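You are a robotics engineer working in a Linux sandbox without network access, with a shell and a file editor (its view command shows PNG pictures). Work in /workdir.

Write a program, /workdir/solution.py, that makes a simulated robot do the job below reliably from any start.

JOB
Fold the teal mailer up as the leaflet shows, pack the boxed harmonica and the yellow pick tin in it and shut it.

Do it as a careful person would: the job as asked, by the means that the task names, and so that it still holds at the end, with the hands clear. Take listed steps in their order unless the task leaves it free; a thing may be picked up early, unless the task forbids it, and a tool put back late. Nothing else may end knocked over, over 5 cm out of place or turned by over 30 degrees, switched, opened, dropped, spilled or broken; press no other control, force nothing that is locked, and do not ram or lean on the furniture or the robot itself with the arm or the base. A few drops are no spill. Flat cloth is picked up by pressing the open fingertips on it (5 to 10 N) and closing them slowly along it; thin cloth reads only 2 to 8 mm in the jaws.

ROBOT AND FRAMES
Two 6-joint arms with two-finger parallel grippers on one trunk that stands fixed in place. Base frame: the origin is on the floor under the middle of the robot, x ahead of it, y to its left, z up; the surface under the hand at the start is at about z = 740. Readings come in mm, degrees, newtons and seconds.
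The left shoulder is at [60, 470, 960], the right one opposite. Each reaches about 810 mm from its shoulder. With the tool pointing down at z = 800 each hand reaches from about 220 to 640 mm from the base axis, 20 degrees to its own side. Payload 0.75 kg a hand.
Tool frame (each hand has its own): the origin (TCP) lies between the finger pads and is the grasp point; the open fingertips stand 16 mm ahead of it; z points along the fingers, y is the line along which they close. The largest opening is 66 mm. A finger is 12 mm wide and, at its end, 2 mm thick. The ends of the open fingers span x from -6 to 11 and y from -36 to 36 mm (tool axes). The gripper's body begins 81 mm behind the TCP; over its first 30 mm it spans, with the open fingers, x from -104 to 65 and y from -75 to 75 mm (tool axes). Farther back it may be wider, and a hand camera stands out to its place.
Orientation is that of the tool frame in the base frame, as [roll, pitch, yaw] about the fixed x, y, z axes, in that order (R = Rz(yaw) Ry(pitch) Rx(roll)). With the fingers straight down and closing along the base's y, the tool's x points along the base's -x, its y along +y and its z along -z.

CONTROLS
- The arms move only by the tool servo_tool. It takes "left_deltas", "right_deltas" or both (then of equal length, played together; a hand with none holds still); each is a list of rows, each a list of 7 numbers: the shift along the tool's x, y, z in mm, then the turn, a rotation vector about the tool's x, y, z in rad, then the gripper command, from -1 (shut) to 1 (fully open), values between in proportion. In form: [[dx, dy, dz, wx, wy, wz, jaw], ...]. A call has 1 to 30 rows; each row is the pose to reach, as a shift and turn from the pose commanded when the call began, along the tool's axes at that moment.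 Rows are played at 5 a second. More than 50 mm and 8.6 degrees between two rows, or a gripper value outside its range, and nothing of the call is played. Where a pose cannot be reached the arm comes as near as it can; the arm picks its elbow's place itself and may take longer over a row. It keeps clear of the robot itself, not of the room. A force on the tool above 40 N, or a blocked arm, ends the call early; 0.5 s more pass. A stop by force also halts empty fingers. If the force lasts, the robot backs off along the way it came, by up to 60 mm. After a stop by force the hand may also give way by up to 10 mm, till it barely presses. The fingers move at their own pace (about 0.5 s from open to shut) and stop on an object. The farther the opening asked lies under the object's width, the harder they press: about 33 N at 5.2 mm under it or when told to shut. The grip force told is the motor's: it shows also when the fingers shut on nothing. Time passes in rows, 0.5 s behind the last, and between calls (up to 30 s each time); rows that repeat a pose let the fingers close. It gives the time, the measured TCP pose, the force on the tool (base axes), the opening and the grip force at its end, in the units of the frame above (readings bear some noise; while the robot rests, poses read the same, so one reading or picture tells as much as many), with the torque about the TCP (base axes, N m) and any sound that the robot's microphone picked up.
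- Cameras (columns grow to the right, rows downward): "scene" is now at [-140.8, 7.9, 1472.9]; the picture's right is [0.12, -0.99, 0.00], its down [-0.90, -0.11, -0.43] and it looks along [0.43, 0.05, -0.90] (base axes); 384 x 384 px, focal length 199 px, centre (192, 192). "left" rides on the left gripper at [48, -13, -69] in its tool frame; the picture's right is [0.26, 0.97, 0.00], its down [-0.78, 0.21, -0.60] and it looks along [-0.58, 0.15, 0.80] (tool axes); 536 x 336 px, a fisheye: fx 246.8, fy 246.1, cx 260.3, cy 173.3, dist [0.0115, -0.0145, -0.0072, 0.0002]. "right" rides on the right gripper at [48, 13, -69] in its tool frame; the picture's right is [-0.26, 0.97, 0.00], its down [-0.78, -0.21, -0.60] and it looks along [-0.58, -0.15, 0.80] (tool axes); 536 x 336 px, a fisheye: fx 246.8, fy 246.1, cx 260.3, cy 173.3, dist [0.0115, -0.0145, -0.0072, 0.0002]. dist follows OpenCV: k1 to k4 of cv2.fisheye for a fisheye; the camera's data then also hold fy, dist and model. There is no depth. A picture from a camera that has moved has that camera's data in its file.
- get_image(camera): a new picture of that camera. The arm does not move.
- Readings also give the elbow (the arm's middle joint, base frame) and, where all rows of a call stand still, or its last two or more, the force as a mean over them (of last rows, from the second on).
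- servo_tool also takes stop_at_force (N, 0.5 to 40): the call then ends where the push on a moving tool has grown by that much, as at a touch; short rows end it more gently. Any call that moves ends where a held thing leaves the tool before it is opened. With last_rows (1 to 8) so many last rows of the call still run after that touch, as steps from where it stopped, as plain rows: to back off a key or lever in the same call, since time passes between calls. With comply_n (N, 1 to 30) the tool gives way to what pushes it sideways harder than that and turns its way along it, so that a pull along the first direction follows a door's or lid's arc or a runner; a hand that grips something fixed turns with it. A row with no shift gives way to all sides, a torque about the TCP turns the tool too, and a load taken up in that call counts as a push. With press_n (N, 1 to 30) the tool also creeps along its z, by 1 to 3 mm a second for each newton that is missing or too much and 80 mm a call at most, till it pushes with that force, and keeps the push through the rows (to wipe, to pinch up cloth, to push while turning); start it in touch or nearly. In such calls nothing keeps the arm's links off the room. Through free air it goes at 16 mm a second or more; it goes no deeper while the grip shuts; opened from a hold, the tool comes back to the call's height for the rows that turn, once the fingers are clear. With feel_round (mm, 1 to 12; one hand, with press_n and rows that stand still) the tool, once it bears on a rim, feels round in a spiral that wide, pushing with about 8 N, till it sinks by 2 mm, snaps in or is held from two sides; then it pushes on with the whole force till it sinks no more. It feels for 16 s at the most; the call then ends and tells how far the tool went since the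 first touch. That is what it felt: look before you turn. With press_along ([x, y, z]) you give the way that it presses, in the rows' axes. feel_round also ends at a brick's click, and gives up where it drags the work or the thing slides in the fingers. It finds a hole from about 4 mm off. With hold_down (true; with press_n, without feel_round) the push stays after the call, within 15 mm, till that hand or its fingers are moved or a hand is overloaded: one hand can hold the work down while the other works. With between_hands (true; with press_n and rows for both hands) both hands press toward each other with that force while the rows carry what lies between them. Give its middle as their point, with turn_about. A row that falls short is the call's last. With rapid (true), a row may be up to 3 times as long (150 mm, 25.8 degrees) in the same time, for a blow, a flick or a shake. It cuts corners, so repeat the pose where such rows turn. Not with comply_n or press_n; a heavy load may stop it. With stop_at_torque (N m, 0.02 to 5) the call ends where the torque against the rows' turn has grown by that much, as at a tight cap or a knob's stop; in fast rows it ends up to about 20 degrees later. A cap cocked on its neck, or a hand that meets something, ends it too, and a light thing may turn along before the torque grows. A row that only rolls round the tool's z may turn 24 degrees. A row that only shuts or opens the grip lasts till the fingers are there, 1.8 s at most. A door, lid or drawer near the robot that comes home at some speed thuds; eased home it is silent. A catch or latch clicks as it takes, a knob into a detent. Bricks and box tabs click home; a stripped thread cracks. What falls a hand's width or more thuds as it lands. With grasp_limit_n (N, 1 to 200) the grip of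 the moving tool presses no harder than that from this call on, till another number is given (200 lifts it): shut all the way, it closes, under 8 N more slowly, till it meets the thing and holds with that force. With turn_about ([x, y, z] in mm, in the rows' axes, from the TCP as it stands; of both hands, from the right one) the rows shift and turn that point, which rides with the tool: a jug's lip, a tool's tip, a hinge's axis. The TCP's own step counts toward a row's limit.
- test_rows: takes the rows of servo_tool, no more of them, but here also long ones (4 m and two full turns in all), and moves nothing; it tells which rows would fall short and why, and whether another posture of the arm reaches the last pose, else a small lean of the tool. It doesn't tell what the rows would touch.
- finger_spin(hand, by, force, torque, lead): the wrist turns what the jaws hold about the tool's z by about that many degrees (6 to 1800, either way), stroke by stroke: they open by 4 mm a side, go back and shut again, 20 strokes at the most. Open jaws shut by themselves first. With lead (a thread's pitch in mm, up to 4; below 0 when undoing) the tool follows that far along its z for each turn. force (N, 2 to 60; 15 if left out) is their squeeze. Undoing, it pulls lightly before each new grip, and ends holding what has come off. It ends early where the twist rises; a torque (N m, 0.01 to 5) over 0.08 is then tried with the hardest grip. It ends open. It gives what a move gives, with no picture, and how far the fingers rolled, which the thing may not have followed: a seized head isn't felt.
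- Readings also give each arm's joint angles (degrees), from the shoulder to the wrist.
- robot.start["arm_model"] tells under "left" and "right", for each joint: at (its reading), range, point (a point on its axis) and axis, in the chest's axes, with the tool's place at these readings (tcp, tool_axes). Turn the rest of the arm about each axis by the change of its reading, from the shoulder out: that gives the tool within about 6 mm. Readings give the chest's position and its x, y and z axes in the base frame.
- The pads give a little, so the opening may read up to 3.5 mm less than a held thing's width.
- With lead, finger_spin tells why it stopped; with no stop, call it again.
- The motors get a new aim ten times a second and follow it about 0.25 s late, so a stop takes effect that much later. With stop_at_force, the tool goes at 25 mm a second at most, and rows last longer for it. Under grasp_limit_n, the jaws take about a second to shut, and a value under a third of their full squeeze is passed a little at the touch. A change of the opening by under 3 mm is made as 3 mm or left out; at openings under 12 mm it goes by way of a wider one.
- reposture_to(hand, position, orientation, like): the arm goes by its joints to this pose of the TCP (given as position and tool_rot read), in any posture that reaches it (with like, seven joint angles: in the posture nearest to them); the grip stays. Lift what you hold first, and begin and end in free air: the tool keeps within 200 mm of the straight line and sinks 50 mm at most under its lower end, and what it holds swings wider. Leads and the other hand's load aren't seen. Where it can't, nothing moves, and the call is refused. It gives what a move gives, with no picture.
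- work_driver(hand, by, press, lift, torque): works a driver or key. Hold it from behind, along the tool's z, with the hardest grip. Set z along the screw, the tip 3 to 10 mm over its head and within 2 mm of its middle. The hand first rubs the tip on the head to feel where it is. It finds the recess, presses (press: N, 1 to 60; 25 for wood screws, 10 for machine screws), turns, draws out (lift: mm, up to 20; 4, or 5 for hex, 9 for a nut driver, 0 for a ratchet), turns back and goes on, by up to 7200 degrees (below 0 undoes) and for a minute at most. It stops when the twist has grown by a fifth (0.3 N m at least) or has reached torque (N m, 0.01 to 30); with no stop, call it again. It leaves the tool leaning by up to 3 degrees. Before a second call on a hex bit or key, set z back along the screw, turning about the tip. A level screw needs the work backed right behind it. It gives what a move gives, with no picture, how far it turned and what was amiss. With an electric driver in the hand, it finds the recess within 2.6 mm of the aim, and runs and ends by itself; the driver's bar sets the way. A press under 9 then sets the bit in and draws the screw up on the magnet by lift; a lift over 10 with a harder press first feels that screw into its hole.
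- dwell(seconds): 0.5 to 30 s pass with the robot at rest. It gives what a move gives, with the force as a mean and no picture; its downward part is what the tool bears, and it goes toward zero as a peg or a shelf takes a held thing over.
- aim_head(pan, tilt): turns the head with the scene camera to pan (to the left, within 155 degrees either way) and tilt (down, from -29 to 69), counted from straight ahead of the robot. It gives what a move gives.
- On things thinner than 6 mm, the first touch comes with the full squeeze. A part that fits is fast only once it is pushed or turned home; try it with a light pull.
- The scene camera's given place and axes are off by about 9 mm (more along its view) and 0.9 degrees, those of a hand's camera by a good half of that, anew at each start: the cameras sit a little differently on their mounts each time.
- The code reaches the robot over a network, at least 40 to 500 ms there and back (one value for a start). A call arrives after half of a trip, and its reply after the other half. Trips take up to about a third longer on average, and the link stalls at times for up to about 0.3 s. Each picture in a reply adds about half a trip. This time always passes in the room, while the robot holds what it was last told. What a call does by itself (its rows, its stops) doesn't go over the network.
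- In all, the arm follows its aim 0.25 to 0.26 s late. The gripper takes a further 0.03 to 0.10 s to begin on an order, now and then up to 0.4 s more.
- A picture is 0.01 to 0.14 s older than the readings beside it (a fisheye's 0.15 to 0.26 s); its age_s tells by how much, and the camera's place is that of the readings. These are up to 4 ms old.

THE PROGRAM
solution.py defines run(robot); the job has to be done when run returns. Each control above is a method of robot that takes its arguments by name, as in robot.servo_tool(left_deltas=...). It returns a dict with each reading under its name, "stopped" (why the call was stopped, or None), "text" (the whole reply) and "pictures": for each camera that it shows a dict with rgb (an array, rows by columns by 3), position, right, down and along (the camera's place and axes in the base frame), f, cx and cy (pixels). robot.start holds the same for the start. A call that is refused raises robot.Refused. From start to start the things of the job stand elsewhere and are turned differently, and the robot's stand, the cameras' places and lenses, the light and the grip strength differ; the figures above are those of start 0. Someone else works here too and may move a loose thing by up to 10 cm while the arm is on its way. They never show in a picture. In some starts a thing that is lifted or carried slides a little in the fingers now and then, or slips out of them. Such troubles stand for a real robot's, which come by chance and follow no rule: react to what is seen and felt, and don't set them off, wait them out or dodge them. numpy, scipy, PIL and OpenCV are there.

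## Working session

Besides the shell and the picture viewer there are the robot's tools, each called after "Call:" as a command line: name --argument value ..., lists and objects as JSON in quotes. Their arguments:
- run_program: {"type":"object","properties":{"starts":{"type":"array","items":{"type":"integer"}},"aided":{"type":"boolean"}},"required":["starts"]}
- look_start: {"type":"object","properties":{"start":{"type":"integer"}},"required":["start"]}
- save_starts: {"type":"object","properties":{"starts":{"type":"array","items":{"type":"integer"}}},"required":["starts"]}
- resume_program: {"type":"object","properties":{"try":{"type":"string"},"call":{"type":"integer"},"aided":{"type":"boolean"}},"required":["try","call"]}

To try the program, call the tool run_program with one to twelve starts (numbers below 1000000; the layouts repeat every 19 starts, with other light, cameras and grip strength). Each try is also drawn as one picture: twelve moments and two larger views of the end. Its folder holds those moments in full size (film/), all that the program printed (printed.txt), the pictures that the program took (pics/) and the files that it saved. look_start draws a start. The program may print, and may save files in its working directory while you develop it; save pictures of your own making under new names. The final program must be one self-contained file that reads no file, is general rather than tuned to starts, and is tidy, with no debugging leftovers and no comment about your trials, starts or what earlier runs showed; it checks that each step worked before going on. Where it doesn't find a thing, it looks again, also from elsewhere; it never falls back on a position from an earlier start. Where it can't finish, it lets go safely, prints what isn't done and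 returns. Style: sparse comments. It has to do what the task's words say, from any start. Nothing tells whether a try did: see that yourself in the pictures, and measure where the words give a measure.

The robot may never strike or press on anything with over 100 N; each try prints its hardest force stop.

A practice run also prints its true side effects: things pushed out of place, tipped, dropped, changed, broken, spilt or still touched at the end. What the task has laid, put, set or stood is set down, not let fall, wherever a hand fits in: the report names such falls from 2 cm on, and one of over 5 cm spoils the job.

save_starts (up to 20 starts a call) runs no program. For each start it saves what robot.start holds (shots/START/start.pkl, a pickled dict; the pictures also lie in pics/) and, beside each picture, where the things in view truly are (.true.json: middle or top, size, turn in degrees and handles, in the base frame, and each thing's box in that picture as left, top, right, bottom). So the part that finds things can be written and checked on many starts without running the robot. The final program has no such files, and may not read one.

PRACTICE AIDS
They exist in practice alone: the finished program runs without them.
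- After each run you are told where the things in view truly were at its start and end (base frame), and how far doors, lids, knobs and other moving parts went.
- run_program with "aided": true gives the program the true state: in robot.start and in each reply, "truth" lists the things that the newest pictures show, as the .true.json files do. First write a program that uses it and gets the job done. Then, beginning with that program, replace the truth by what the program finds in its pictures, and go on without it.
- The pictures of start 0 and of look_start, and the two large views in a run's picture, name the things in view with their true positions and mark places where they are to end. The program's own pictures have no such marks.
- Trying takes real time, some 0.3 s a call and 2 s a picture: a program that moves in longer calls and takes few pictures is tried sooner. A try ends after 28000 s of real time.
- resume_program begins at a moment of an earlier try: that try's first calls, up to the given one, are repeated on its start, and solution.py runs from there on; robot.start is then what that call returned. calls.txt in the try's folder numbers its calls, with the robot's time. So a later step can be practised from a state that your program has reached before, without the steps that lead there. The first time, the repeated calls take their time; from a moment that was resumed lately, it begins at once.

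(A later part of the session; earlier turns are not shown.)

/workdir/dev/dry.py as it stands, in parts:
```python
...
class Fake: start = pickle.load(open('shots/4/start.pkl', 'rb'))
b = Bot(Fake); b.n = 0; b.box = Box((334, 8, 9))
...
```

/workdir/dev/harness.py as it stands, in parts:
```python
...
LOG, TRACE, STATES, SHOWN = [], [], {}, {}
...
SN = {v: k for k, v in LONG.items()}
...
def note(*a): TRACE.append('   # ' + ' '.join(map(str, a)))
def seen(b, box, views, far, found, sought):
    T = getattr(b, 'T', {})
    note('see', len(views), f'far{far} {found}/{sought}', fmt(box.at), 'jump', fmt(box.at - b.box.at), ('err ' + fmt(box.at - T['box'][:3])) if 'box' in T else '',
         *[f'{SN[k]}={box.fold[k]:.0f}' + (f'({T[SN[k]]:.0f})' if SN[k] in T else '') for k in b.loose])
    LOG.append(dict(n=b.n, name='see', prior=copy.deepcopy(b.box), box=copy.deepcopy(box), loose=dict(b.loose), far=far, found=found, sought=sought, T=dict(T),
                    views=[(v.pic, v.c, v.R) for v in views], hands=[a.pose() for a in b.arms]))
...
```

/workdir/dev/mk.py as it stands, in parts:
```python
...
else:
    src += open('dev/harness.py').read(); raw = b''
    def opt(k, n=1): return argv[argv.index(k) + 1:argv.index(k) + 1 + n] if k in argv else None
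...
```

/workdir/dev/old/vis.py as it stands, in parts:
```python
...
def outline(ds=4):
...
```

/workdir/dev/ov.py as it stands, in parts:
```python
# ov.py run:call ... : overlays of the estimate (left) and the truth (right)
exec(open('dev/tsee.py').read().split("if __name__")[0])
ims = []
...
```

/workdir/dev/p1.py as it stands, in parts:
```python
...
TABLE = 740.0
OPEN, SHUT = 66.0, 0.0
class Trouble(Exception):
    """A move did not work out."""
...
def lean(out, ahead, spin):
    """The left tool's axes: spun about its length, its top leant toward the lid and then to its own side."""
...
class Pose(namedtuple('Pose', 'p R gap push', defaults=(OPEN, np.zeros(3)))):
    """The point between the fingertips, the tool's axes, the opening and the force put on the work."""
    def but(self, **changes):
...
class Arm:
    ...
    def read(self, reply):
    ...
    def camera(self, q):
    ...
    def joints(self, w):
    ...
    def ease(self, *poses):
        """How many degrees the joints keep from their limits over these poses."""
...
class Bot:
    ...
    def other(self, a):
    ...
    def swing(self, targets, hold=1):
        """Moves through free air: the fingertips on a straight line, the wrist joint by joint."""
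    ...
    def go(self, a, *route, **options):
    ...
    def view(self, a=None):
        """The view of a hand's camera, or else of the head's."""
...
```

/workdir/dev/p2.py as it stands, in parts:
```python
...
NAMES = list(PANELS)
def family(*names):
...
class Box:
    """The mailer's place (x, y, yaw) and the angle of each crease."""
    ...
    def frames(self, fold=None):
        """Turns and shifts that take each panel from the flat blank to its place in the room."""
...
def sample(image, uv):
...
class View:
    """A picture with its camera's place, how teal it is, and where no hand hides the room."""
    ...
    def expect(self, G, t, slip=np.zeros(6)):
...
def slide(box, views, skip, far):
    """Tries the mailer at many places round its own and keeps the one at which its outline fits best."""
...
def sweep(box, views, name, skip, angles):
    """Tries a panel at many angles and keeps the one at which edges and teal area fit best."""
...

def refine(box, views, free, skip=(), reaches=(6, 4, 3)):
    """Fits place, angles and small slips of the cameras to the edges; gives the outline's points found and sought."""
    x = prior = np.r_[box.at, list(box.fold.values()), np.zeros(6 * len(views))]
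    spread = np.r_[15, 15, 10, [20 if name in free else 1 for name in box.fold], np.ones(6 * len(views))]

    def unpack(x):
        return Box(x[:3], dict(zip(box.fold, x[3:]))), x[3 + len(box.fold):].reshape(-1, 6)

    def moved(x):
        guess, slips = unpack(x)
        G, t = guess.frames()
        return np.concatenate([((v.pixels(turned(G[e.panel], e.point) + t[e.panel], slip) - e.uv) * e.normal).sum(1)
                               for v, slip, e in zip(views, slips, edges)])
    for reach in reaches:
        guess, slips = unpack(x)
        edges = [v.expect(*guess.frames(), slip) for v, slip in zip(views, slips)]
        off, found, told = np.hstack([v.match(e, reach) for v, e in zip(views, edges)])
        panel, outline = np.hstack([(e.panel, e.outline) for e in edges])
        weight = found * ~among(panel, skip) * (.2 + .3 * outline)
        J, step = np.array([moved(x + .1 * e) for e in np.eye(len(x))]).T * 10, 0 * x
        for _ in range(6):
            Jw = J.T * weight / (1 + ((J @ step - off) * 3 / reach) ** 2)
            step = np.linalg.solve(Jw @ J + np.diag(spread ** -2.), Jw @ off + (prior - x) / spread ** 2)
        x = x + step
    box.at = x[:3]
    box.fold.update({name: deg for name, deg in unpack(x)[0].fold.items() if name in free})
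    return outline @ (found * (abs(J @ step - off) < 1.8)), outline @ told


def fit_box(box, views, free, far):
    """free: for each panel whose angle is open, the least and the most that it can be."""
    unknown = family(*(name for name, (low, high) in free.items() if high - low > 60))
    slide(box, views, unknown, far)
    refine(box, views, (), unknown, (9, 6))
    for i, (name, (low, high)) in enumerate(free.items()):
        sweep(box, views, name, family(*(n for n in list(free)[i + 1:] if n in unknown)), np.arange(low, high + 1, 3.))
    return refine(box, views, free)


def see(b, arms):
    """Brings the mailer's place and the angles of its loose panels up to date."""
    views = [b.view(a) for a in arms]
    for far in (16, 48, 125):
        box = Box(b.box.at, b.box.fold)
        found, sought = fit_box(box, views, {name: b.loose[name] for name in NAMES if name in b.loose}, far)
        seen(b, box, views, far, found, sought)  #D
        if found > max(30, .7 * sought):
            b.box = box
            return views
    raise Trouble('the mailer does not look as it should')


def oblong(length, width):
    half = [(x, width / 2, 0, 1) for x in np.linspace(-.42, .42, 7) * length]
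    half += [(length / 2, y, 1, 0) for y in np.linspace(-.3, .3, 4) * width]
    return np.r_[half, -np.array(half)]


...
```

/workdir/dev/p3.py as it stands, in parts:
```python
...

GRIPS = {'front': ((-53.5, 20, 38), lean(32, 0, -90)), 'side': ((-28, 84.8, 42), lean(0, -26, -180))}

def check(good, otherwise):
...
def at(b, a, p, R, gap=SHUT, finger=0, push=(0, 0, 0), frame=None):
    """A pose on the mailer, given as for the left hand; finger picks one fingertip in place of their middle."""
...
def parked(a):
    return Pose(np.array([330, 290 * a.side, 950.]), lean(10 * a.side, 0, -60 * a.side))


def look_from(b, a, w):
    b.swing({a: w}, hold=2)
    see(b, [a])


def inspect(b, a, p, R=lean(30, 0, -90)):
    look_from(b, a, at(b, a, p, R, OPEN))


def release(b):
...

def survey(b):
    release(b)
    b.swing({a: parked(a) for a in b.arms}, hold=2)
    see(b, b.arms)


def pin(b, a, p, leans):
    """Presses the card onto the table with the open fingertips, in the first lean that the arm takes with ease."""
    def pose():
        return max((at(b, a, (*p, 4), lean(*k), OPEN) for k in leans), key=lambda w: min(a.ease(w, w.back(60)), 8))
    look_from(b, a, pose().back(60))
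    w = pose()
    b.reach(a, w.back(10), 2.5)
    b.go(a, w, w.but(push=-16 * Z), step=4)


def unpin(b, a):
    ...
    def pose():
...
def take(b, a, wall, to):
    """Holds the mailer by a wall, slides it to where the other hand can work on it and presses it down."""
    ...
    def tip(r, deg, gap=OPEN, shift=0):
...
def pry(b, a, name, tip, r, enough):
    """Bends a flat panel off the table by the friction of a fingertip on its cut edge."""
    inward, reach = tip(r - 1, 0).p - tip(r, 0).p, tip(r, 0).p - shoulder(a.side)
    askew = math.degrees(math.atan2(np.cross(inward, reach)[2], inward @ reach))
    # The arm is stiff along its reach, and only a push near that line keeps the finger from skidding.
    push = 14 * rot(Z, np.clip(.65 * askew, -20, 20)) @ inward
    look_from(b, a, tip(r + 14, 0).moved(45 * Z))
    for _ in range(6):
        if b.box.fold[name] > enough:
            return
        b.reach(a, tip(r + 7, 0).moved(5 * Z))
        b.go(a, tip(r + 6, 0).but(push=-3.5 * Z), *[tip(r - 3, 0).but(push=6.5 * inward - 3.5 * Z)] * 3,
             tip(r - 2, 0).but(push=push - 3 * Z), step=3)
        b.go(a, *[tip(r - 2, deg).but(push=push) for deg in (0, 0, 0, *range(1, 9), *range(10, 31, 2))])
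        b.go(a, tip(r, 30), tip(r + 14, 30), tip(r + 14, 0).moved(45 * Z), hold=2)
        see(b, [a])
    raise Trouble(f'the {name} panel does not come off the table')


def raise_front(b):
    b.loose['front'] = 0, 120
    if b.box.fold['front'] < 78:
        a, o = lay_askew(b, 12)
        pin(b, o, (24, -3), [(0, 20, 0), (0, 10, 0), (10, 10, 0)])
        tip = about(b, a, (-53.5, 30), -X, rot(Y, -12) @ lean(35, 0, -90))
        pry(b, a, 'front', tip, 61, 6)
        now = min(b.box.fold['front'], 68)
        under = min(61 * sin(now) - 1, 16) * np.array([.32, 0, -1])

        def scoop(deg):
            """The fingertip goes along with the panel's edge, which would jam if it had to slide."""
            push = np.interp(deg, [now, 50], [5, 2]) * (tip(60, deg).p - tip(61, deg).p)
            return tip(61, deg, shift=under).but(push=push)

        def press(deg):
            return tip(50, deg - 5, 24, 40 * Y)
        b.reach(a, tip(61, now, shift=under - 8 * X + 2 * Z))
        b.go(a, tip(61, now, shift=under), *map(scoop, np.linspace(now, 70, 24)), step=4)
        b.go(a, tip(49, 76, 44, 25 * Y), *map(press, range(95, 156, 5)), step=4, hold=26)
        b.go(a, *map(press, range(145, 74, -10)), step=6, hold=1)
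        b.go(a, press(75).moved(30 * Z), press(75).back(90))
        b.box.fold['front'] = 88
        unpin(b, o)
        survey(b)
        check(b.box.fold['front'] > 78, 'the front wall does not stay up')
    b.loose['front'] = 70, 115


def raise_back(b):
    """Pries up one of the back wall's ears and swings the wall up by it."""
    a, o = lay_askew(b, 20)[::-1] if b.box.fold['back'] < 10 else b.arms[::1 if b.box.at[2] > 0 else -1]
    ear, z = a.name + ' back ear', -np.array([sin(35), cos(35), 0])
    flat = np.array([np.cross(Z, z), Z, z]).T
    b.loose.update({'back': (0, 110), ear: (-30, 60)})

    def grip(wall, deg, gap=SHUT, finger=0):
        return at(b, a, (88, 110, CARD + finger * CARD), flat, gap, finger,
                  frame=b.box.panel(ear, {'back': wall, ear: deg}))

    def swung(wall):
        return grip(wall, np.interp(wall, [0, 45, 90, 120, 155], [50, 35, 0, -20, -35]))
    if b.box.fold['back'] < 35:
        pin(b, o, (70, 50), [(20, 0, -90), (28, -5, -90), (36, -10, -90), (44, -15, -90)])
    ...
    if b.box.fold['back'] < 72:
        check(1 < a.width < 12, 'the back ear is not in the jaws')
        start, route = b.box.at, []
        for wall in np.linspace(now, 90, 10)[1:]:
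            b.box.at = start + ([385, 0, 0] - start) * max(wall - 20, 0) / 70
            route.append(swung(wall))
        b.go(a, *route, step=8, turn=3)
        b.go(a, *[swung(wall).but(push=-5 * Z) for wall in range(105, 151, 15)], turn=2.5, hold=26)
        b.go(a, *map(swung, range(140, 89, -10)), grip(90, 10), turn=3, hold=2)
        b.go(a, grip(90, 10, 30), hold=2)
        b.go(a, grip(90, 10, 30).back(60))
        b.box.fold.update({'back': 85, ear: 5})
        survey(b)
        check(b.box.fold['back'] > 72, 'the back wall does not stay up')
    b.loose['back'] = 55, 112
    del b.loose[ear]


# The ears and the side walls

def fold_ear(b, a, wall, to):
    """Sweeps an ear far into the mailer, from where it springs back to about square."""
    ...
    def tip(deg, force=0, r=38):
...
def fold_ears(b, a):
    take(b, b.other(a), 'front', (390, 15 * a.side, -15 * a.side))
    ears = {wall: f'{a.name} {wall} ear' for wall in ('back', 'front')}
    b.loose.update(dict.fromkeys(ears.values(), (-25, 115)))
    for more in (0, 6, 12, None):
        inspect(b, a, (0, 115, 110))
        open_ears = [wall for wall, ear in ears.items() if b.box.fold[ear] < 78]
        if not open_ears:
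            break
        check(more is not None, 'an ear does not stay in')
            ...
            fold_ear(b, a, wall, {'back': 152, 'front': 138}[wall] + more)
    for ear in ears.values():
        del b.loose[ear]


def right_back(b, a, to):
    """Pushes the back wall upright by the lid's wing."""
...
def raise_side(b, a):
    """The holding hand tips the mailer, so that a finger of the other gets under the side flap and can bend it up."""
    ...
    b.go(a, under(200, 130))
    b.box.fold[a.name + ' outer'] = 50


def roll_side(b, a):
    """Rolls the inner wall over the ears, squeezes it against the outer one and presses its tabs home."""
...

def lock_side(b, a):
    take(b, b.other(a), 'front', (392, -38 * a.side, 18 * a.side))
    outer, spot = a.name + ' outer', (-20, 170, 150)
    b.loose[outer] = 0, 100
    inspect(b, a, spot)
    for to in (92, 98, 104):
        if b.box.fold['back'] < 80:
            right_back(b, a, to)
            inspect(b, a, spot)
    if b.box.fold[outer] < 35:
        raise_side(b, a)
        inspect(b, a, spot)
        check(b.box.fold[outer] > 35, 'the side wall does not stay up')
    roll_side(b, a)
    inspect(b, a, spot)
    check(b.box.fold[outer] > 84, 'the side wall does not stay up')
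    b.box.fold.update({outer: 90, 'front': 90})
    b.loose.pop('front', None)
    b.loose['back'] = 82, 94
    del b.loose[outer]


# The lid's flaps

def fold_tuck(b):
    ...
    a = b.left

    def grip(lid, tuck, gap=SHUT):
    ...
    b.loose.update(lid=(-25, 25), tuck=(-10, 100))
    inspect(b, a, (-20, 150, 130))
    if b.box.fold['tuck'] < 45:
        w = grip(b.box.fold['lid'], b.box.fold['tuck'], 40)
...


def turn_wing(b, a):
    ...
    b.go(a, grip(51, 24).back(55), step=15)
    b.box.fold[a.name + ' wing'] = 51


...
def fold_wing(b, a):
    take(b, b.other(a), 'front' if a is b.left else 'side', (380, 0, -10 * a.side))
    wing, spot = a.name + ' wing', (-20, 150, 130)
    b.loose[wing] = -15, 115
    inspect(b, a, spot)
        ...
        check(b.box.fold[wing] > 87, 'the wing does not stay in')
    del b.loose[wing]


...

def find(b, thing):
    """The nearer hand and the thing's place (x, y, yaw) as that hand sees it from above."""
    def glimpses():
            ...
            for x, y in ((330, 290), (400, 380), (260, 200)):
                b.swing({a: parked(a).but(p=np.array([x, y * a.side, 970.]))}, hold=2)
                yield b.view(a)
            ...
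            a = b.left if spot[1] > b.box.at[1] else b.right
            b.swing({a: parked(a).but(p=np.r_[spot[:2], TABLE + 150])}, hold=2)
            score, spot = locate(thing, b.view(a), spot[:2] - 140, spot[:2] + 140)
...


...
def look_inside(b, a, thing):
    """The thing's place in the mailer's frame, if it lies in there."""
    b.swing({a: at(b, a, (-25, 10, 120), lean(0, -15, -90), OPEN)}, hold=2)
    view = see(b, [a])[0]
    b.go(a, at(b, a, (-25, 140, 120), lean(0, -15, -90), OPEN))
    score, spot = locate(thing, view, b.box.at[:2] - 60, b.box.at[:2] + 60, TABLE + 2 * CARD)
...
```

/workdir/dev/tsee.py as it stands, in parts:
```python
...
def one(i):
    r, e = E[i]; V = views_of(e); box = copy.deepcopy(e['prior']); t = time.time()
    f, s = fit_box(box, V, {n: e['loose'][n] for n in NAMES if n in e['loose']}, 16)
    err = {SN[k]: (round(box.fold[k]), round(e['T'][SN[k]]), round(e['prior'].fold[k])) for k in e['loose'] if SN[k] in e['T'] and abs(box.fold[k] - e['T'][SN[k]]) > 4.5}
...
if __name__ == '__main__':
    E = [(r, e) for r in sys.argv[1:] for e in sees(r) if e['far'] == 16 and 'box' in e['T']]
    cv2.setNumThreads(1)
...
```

View /workdir/v/a.png

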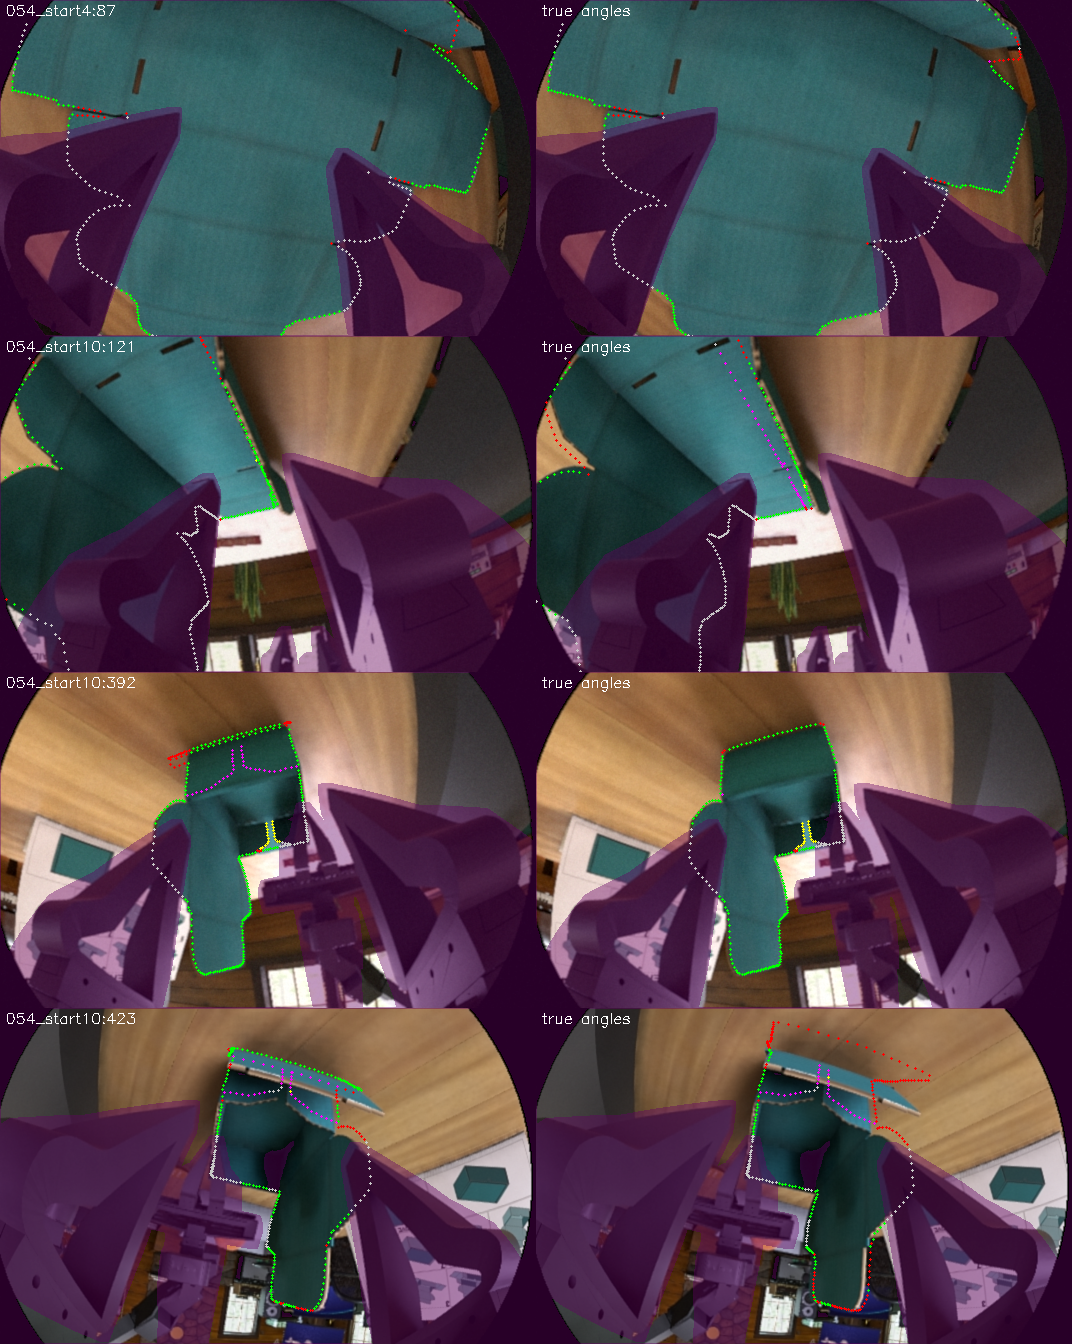

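```bash
cd /workdir && awk '/== 1/,/== 4/' runs/054_start10/trace.txt | grep -v '#' | sed -n '14,200p' | grep -E '=' | cut -c1-150 | head -70; awk '/== 5/,/== 6/' runs/054_start10/trace.txt | grep -v '#' | cut -c1-190
```

```text
51 drag:981 l16:120,96,5 e2,6,2 w0.0 r16:119,-88,2 e1,2,-1 w0.0 box=334/27/-46/1/0
52 drag:982 l5:116,125,39 e-2,0,-4 w0.0 r5:120,-124,42 e2,1,-1 w0.0 box=333/27/-46/1/0
60 pin:917 r7:26,4,6 e2,1,2 w65.6 box=334/27/-46/0/0
65 pry:1018 l9:-79,31,11 e1,1,1 w65.9 box=337/25/-46/0/0
66 pry:1020 l22:-72,32,41 e1,2,2 w65.9 F=29 box=337/24/-46/0/0
67 pry:1021 l8:-95,29,56 e1,-1,1 w65.6 F=10
69 raise_front:1043 l3:-89,30,13 e-1,0,0 w65.6 box=337/25/-46/0/0
70 raise_front:1044 l28:-47,29,55 e-7,-1,-5 w65.9 F=66
71 raise_front:1045 l30:-10,62,41 w25.4 F=137 Lfe=-4 Rfe=-4
72 raise_front:1045 l30:-5,63,34 w25.9 F=148 Lfe=-30 Rfe=-30 box=337/25/-47/0/0
74 raise_front:1046 l17:-57,70,53 e2,0,0 w24.3 F=87 Lfe=-14 Rfe=-14
== 2 raise the back wall (after call 80)
84 pin:917 l7:72,53,9 e2,3,5 w65.3 box=337/24/-47/0/0
90 pry:1018 r9:87,-106,26 e1,1,2 w65.9 box=339/25/-46/0/0
91 pry:1020 r22:89,-87,60 e3,13,11 w65.9 Rbe=4 box=339/26/-46/0/0
96 pry:1018 r9:90,-97,31 e4,10,6 w65.9 Rbe=20 box=339/25/-46/0/0
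97 pry:1020 r22:90,-89,58 e4,11,9 w65.9 Rbe=49
98 pry:1021 r8:84,-122,69 e-2,0,-1 w65.9 Rbe=22
101 raise_back:1073 r19:85,-80,40 e-3,-3,-1 w65.9 Rbe=43
102 raise_back:1074 r8:86,-97,23 e-2,2,1 w8.1 Rbe=50
103 raise_back:1075 r4:86,-99,22 e-2,2,1 w1.9 Rbe=51
104 unpin:922 l9:61,75,55 e0,0,-1 w65.6 box=339/25/-46/1/0
106 raise_back:1090 r30:2,-110,39 w2.2 B=55 Rbe=22 box=362/15/-21/2/2
107 raise_back:1090 r18:50,-106,38 e-3,4,2 w1.9 B=86 Rbe=-6 box=383/11/-5/2/2
108 raise_back:1091 r30:33,-104,32 w2.4 B=143 Lbe=-11 Rbe=-30 box=375/4/1/1/0
109 raise_back:1091 r26:31,-104,32 e1,2,1 w1.9 B=146 Lbe=-21 box=371/3/3/1/0
110 raise_back:1092 r30:52,-108,36 w1.9 B=89 Lbe=-8 Rbe=10 Ro=3 box=376/3/3/9/4
111 raise_back:1092 r3:50,-107,36 e1,2,0 w1.9 Rbe=12 box=377/5/3/9/4
112 raise_back:1093 r3:49,-107,36 e0,2,0 w30.0 B=84 Rbe=3 Ro=0 box=376/3/2/0/0
== 3 fold the left ears in (after call 116)
126 grasp:934 r4:-61,-19,39 e0,1,1 w1.9 B=82 F=89 box=377/3/2/1/0
127 take:951 r10:-46,6,39 e1,0,1 w1.9 B=81 box=386/12/-15/1/0
128 take:954 r3:-53,-20,38 e1,0,0 w1.9 box=385/12/-15/1/0
133 fold_ear:1114 l8:90,132,27 e11,16,3 w0.0 F=90 Lbe=-12 box=385/12/-15/0/0
134 fold_ear:1115 l30:32,56,26 w0.0 B=73 Lbe=141 box=386/11/-15/0/0
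135 fold_ear:1115 l2:36,53,27 e2,-1,3 w0.0 B=71 Lbe=148
139 fold_ear:1117 l10:24,102,23 e1,-2,-1 w0.0 Lbe=86 box=386/11/-15/1/0
142 fold_ear:1114 l8:-80,113,22 e-1,-1,-2 w0.0 box=386/12/-15/1/0
143 fold_ear:1115 l30:-23,63,23 w0.0 Lfe=138
144 fold_ear:1115 l2:-24,60,23 e0,-1,-1 w0.0 Lfe=147
147 insist:354 l7:-23,60,23 e1,-1,-1 w0.0 Lfe=144
148 fold_ear:1117 l10:-20,102,22 e1,-2,-2 w0.0 Lfe=85
== 4 fold the right ears in (after call 152)
== 5 raise, roll and lock the right side wall (after call 351)
352 take:944 r14:-126,-252,210 e3,-1,0 w65.9
353 take:951 l15:-24,100,38 e-1,1,0 w1.9 F=90 box=387/42/-17/1/0
354 take:954 l3:-56,22,38 e0,1,0 w1.9 box=387/42/-18/1/0
355 lock_side:1206 r11:-21,-172,149 e-1,-2,-1 w65.9
356 lock_side:1206 pic right
357 right_back:1144 r17:137,-150,154 e-1,1,1 w0.0
358 right_back:1145 r4:110,-103,110 e-2,2,3 w0.0 box=388/42/-18/1/0
359 settle:342 r1:110,-102,110 e-1,3,3 w0.0
360 settle:342 r1:111,-103,109 e0,2,2 w0.0
361 settle:342 r1:113,-103,108 e1,2,1 w0.0
362 right_back:1146 r14:59,-105,118 e2,0,-2 w0.0 B=92
363 right_back:1147 r6:130,-144,144 e0,0,-3 w0.0 B=84
364 lock_side:1210 r18:-18,-172,148 e2,-2,-2 w65.9
365 lock_side:1210 pic right
366 raise_side:1157 r15:-14,-220,74 e1,-1,-1 w65.9
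367 raise_side:1158 l5:-54,26,49 e0,0,0 w1.9 Lo=6 Lt=1 box=388/42/-17/15/8
368 raise_side:1159 r3:-14,-212,38 e1,-1,-1 w65.9
369 raise_side:1160 r5:-14,-176,38 e1,-2,0 w65.9
370 raise_side:1161 l7:-55,22,38 e0,2,0 w1.9 r7:-16,-171,56 e-1,-3,-4 w65.9 Lo=1 Ri=6 Ro=12 Rt=7 box=388/43/-17/1/0
371 raise_side:1162 r29:-12,-51,107 e3,-4,-1 w45.1 Rbe=92 Ri=12 Ro=91 Rt=30
372 raise_side:1163 r14:-15,-171,91 e0,-1,-1 w44.8 Rbe=88 Ri=1 Ro=46 Rt=12
373 raise_side:1164 r3:-15,-187,146 e0,-2,-2 w44.8
374 lock_side:1213 r16:-18,-170,150 e2,0,0 w65.9
375 lock_side:1213 pic right
376 roll_side:1179 r17:-5,-207,101 e0,-1,-1 w50.0
377 roll_side:1180 r3:-6,-196,60 e-1,1,0 w50.0
378 roll_side:1181 r30:-4,-71,56 w42.1 B=83 Rbe=92 Ri=9 Ro=91 Rt=86 box=389/43/-17/0/0
379 roll_side:1181 r6:-3,-72,32 e2,2,6 w33.2 Rbe=90 Ri=54 Rt=91 box=389/43/-17/1/0
380 roll_side:1185 l1:-54,21,38 e0,2,0 w1.9 Rfe=96 box=389/43/-17/0/0
381 roll_side:1187 r4:-5,-83,30 e0,2,1 w23.5 B=84 Rbe=89 Rfe=89 Ri=69 Ro=89 Rt=93 box=386/41/-17/1/0
382 roll_side:1187 r4:-2,-83,33 e3,1,3 w16.2 Ri=87 Rt=81 box=388/41/-16/2/1
383 roll_side:1189 r8:0,-86,34 e5,-1,3 w8.4 F=89 Ri=105 Rt=76 box=390/41/-16/2/1
384 roll_side:1190 r11:-7,-90,16 e-2,-5,-15 w9.2 B=88 Ri=99 Rt=81 box=386/39/-17/1/1 TEXT ['heard: click, click']
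385 roll_side:1193 r8:-3,-85,24 e2,0,-1 w24.3 box=386/39/-17/1/0
386 roll_side:1194 r6:-5,-84,78 e0,-1,-2 w24.3
387 roll_side:1195 r4:-3,-84,76 e2,0,2 w0.0
388 settle:342 r1:-6,-83,75 e-1,1,1 w0.0
389 roll_side:1197 r9:-7,-83,62 e-2,1,-3 w0.0 Ri=88 Rt=91 box=386/39/-17/1/1
390 roll_side:1198 r7:-4,-113,94 e1,0,-1 w0.0 box=386/39/-18/1/1
391 lock_side:1216 r17:-21,-171,149 e-1,-1,-1 w65.9 box=386/39/-18/1/0
392 lock_side:1216 pic right
== 6 raise, roll and lock the left side wall (after call 392)
```

```bash
cd /workdir && cat > /tmp/t.py <<'EOF'
pic0=dict(Fake.start['pictures']['left']); pic0['rgb']=np.full((336,536,3),120,np.uint8)
yy,xx=np.mgrid[:336,:536]; pic0['rgb'][np.hypot(xx-265,yy-170)>262]=0
boxes=[Box((330,-20,47)),Box((330,20,-47)),Box((385,0,0)),Box((305,-32,-30)),Box((270,0,0))]
for bx in boxes[:2]: bx.fold['front']=87
boxes[2].fold.update(front=87,back=84)
boxes[3].fold.update({k:90 for k in NAMES[1:]}); boxes[3].fold.update(lid=-8,tuck=58)
a=b.left; res=[]
for p in ((330,290,950),(330,250,950),(330,290,1000),(330,250,1000),(370,250,1000),(330,220,1000)):
  for out in (10,20,30,40):
    for spin in (-60,-75,-90):
        w=Pose(np.array(p,float),lean(out,0,spin)); q=a.joints(w)
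        if q is None: continue
        v=View(pic0,*a.camera(q),[w]); fr=[]
        for bx in boxes:
            e=v.expect(*bx.frames()); fr.append(float((sample(v.known,e.uv)>.5)@e.outline/e.outline.sum()))
        res.append((round(min(fr)+np.mean(fr),2),p,out,spin,np.round(fr,2).tolist(),round(a.ease(w))))
print(res[0])
for r in sorted(res,reverse=True)[:12]: print(r)
EOF
python3 dev/dry.py "$(cat /tmp/t.py)"
```

```text
(np.float64(0.01), (330, 290, 950), 10, -60, [0.0, 0.0, 0.0, 0.01, 0.0], 57)
(np.float64(0.01), (370, 250, 1000), 40, -60, [0.0, 0.0, 0.0, 0.01, 0.0], 57)
(np.float64(0.01), (370, 250, 1000), 40, -75, [0.0, 0.0, 0.0, 0.01, 0.0], 57)
(np.float64(0.01), (370, 250, 1000), 40, -90, [0.0, 0.0, 0.0, 0.01, 0.0], 57)
(np.float64(0.01), (370, 250, 1000), 30, -60, [0.0, 0.0, 0.0, 0.01, 0.0], 56)
(np.float64(0.01), (370, 250, 1000), 30, -75, [0.0, 0.0, 0.0, 0.01, 0.0], 56)
(np.float64(0.01), (370, 250, 1000), 30, -90, [0.0, 0.0, 0.0, 0.01, 0.0], 56)
(np.float64(0.01), (370, 250, 1000), 20, -60, [0.0, 0.0, 0.0, 0.01, 0.0], 52)
(np.float64(0.01), (370, 250, 1000), 20, -75, [0.0, 0.0, 0.0, 0.01, 0.0], 52)
(np.float64(0.01), (370, 250, 1000), 20, -90, [0.0, 0.0, 0.0, 0.01, 0.0], 52)
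(np.float64(0.01), (370, 250, 1000), 10, -60, [0.0, 0.0, 0.0, 0.0, 0.0], 47)
(np.float64(0.01), (370, 250, 1000), 10, -75, [0.0, 0.0, 0.0, 0.0, 0.0], 47)
(np.float64(0.01), (370, 250, 1000), 10, -90, [0.0, 0.0, 0.0, 0.01, 0.0], 47)
```

```bash
cd /workdir && sed -i 's/(sample(v.known,e.uv)>.5)@e.outline/(1.*(sample(v.known,e.uv)>.5))@e.outline/' /tmp/t.py && python3 dev/dry.py "$(cat /tmp/t.py)"
```

```text
(np.float64(0.96), (330, 290, 950), 10, -60, [0.82, 0.61, 0.74, 0.31, 0.73], 57)
(np.float64(1.84), (330, 290, 1000), 30, -90, [0.98, 0.96, 1.0, 0.89, 0.9], 54)
(np.float64(1.82), (330, 290, 1000), 20, -90, [0.89, 0.88, 0.99, 1.0, 0.91], 52)
(np.float64(1.8), (330, 290, 950), 40, -90, [0.99, 0.95, 0.96, 0.91, 0.86], 48)
(np.float64(1.78), (330, 290, 1000), 10, -90, [0.84, 0.94, 1.0, 1.0, 0.92], 48)
(np.float64(1.77), (330, 250, 1000), 10, -90, [0.85, 0.88, 0.97, 1.0, 0.88], 48)
(np.float64(1.76), (330, 290, 950), 20, -90, [0.84, 0.89, 1.0, 1.0, 0.87], 55)
(np.float64(1.75), (330, 290, 950), 30, -90, [0.92, 0.85, 0.97, 0.88, 0.9], 51)
(np.float64(1.75), (330, 250, 1000), 20, -90, [0.93, 0.85, 0.97, 0.91, 0.87], 54)
(np.float64(1.74), (330, 290, 1000), 40, -75, [0.93, 1.0, 0.96, 0.97, 0.81], 53)
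(np.float64(1.74), (330, 290, 1000), 40, -90, [0.9, 1.0, 0.91, 1.0, 0.82], 53)
(np.float64(1.74), (330, 250, 1000), 30, -90, [0.96, 0.96, 0.89, 0.93, 0.83], 57)
(np.float64(1.74), (330, 220, 1000), 10, -90, [0.87, 0.84, 0.91, 0.98, 0.9], 49)
```

```bash
cd /workdir && python3 - <<'EOF'
s=open('dev/p2.py').read()
s=s.replace("def refine(box, views, free, skip=(), reaches=(6, 4, 3)):","def refine(box, views, spreads, reaches, skip=()):")
s=s.replace("[20 if name in free else 1 for name in box.fold]","[spreads.get(name, .7) for name in box.fold]")
s=s.replace("unpack(x)[0].fold.items() if name in free})","unpack(x)[0].fold.items() if name in spreads})")
a=s.index("def fit_box("); z=s.index("def oblong(")
s=s[:a]+'''def fit_box(box, views, loose, changed, far):
    """loose: the range of each crease that is free to move; changed: those whose angle may be anywhere in it."""
    changed = [name for name in NAMES if name in changed]
    if far:
        slide(box, views, family(*changed), far)
        refine(box, views, {}, (9, 6), family(*changed))
    for i, name in enumerate(changed):
        sweep(box, views, name, family(*changed[i + 1:]), np.arange(*loose[name], 3.))
    return refine(box, views, {name: 10 if name in changed else 3 for name in loose}, (6, 4, 3))


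def see(b, arms, *changed, far=16):
    """Brings the mailer's place and the angles of its loose panels up to date."""
    views = [b.view(a) for a in arms]
    for names, far in ((changed, far), (changed, 48), (b.loose, 48), (changed, 125), (b.loose, 125)):
        box = Box(b.box.at, b.box.fold)
        found, sought = fit_box(box, views, b.loose, names, far)
        seen(b, box, views, names, far, found, sought)  #D
        if found > max(30, .72 * sought):
            b.box = box
            return views
    raise Trouble('the mailer does not look as it should')


'''+s[z:]
open('dev/p2.py','w').write(s)

s=open('dev/harness.py').read()
s=s.replace("def seen(b, box, views, far, found, sought):","def seen(b, box, views, names, far, found, sought):")
s=s.replace("f'far{far} {found}/{sought}'","f'far{far} {found:.0f}/{sought:.0f}'")
s=s.replace("""*[f'{SN[k]}={box.fold[k]:.0f}' + (f'({T[SN[k]]:.0f})' if SN[k] in T else '') for k in b.loose])""","""*[f'{"*" * (k in names)}{SN[k]}={box.fold[k]:.0f}' + (f'({T[SN[k]]:.0f})' if SN[k] in T else '') for k in b.loose if k in names or abs(box.fold[k] - T.get(SN[k], box.fold[k])) > 3])""")
s=s.replace("loose=dict(b.loose), far=far,","loose=dict(b.loose), names=list(names), first=not (LOG[-1]['name'] == 'see'), far=far,")
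open('dev/harness.py','w').write(s)
s=open('dev/tsee.py').read()
s=s.replace("fit_box(box, V, {n: e['loose'][n] for n in NAMES if n in e['loose']}, 16)","fit_box(box, V, e['loose'], e['names'], e['far'])").replace("e['far'] == 16 and","e['first'] and")
open('dev/tsee.py','w').write(s)
s=open('dev/dry.py').read()
s=s.replace("def see(b, arms):","def see(b, arms, *changed, far=16):")
open('dev/dry.py','w').write(s)

s=open('dev/p3.py').read()
def rep(a,b,n=1):
    global s
    assert s.count(a)>=1, a
    if n: assert s.count(a)==n, (a, s.count(a))
    s=s.replace(a,b)
rep("Pose(np.array([330, 290 * a.side, 950.]), lean(10 * a.side, 0, -60 * a.side))","Pose(np.array([330, 290 * a.side, 980.]), lean(30 * a.side, 0, -90 * a.side))")
rep('''def look_from(b, a, w):
    b.swing({a: w}, hold=2)
    see(b, [a])


def inspect(b, a, p, R=lean(30, 0, -90)):
    look_from(b, a, at(b, a, p, R, OPEN))
''','''def hover(b, a, w):
    """Goes near the work and makes sure from there that the mailer has not been moved."""
    b.swing({a: w}, hold=2)
    see(b, [a], far=0)


def inspect(b, a, p, *changed):
    b.swing({a: at(b, a, p, lean(30, 0, -90), OPEN)}, hold=2)
    see(b, [a], *changed)
''')
rep("look_from(b, a, pose()","hover(b, a, pose()",2)
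rep("    look_from(b, a, tip(r + 14, 0).moved(45 * Z))\n","    hover(b, a, tip(r + 14, 0).moved(45 * Z))\n")
rep("tip(r + 14, 0).moved(45 * Z), hold=2)\n        see(b, [a])","tip(r + 14, 0).moved(45 * Z), hold=2)\n        see(b, [a], name, far=8)")
rep('''def survey(b):
    release(b)
    b.swing({a: parked(a) for a in b.arms}, hold=2)
    see(b, b.arms)
''','''def survey(b, *changed):
    release(b)
    b.swing({a: parked(a) for a in b.arms}, hold=2)
    see(b, b.arms, *changed)
''')
rep("    b.loose['front'] = 0, 120\n","    b.loose.update({'front': (0, 120), 'left front ear': (-24, 4), 'right front ear': (-24, 4)})\n")
rep('''        b.box.fold['front'] = 88
        unpin(b, o)
        survey(b)
''','''        b.box.fold.update({'front': 87, 'left front ear': -14, 'right front ear': -14})
        unpin(b, o)
        survey(b, 'front')
''')
rep("    b.loose.update({'back': (0, 110), ear: (-30, 60)})\n","    b.loose.update({'back': (0, 110), ear: (-30, 60), o.name + ' back ear': (-21, 4)})\n")
rep("b.go(a, *map(swung, range(140, 89, -10)), grip(90, 10), turn=3, hold=2)","b.go(a, *[swung(wall).but(push=-3 * Z) for wall in range(140, 89, -10)], grip(90, 10), turn=3, hold=2)")
rep('''        b.box.fold.update({'back': 85, ear: 5})
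        survey(b)
''','''        b.box.fold.update({'back': 84, ear: 3, o.name + ' back ear': -8})
        survey(b, 'back', ear)
''')
rep("    del b.loose[ear]\n\n\n# The ears","\n\n# The ears")
rep("        inspect(b, a, (0, 115, 110))\n","        inspect(b, a, (0, 115, 110), 'back', *ears.values())\n")
rep('''    for ear in ears.values():
        del b.loose[ear]
''','''    b.loose.update(dict.fromkeys(ears.values(), (60, 112)))
''')
rep("    b.box.fold[a.name + ' outer'] = 50\n","    b.box.fold.update({a.name + ' outer': 46, a.name + ' top': 12})\n")
a=s.index("def lock_side"); z=s.index("# The lid's flaps")
s=s[:a]+'''def lock_side(b, a):
    take(b, b.other(a), 'front', (392, -38 * a.side, 18 * a.side))
    outer, top, inner = family(a.name + ' outer')
    b.loose.update({outer: (0, 97), top: (0, 97), inner: (0, 97)})
    inspect(b, a, ASIDE, 'back')
    for to in (92, 98, 104):
        if b.box.fold['back'] < 80:
            right_back(b, a, to)
            inspect(b, a, ASIDE, 'back')
    if b.box.fold[outer] < 35:
        raise_side(b, a)
        inspect(b, a, ASIDE, outer)
        check(b.box.fold[outer] > 35, 'the side wall does not stay up')
    roll_side(b, a)
    for name in (outer, top, inner, a.name + ' front ear', a.name + ' back ear'):
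        del b.loose[name]
    b.loose.update(front=(84, 96), back=(81, 96))
    b.box.fold['back'] = 89
    inspect(b, a, ASIDE)


'''+s[z:]
rep("GRIPS = {","ASIDE = -20, 160, 140\nGRIPS = {")
rep("    inspect(b, a, (-20, 150, 130))\n    if b.box.fold['tuck'] < 45:","    inspect(b, a, ASIDE, 'lid', 'tuck')\n    if b.box.fold['tuck'] < 45:")
rep("        inspect(b, a, (-20, 150, 130))\n        check(b.box.fold['tuck']","        inspect(b, a, ASIDE, 'lid', 'tuck')\n        check(b.box.fold['tuck']")
rep("    wing, spot = a.name + ' wing', (-20, 150, 130)\n","    wing = a.name + ' wing'\n")
rep("inspect(b, a, spot)","inspect(b, a, ASIDE, wing)",3)
rep("    del b.loose[wing]\n","    b.loose[wing] = 80, 112\n")
rep("    b.box.fold[a.name + ' wing'] = 51\n","    b.box.fold[a.name + ' wing'] = 44\n")
rep("    inspect(b, a, (-20, 150, 130))\n    lid, tuck","    inspect(b, a, ASIDE, 'lid', 'tuck')\n    lid, tuck")
rep("    survey(b)\n    check(b.box.fold['lid'] > 85","    survey(b, 'lid')\n    check(b.box.fold['lid'] > 85")
rep("                survey(b)\n            step","                survey(b, *b.loose)\n            step")
rep("b.swing({a: parked(a).but(p=np.array([x, y * a.side, 970.]))}, hold=2)","b.swing({a: above(a, (x, y * a.side), 230)}, hold=2)")
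rep("b.swing({a: parked(a).but(p=np.r_[spot[:2], TABLE + 150])}, hold=2)","b.swing({a: above(a, spot, 150)}, hold=2)")
rep('''def find(b, thing):''','''def above(a, spot, height):
    return Pose(np.r_[spot[:2], TABLE + height], lean(5 * a.side, 0, -90 * a.side))


def find(b, thing):''')
open('dev/p3.py','w').write(s)
EOF
python3 dev/dry.py 'steps(1,13)' 2>&1 | cut -c1-220 | tail -40; python3 dev/mk.py
```

```text
== 1 raise the front wall
16 raise_front:1064 r 28 {'r:f-/ocam': 4}
17 raise_front:1065 r 61 {'r:f-/ocam': 7, 'r:f-/of-': 9, 'r:f-/orail': 14}
18 raise_front:1066 r 17 {'r:f-/of-': 11}
== 2 raise the back wall
== 3 fold the left ears in
== 4 fold the right ears in
== 5 raise, roll and lock the right side wall
101 take:971 l 15 {'l:rail/left wing': -12, 'l:rail/lid': 5}
115 roll_side:1199 r 36 {'r:rail/right inner': 4}
122 roll_side:1212 r 6 {'r:rail/omount': 12}
== 6 raise, roll and lock the left side wall
135 take:971 r 18 {'r:rail/right wing': -14, 'r:rail/lid': 4}
149 roll_side:1199 l 36 {'l:rail/left inner': 4}
156 roll_side:1212 l 6 {'l:rail/omount': 12}
== 7 bend the tuck flap
== 8 bend the left wing
182 turn_wing:1280 l 30 {'l:rail/omount': 9}
183 turn_wing:1281 l 11 {'l:rail/omount': 9}
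== 9 bend the right wing
== 10 pack the harmonica
235 pack:1411 l 14 {'l:rail/lid': 4, 'l:mount/right wing': 5}
236 pack:1412 l 4 {'l:rail/lid': 4, 'l:mount/right wing': 5}
== 11 pack the pick tin
253 look_inside:1381 r 18 {'r:cam/tuck': 4}
== 12 shut the lid
269 shut_lid:1450 l 3 {'l:rail/tuck': 6}
270 shut_lid:1450 l 3 {'l:rail/tuck': 0}
271 shut_lid:1450 l 3 {'l:rail/tuck': -4}
272 shut_lid:1450 l 4 {'l:rail/tuck': -4}
273 shut_lid:1451 l 16 {'l:rail/tuck': 1}
```

```bash
cd /workdir && sed -i 's/at(b, a, (-25, 10, 120), lean(0, -15, -90), OPEN)/at(b, a, (-38, 10, 120), lean(0, -15, -90), OPEN)/; s/at(b, a, (-25, 140, 120), lean(0, -15, -90), OPEN)/at(b, a, (-30, 140, 120), lean(0, -15, -90), OPEN)/' dev/p3.py && python3 dev/dry.py 'steps(11,11)' && python3 dev/mk.py
```

```text
== 11 pack the pick tin
```

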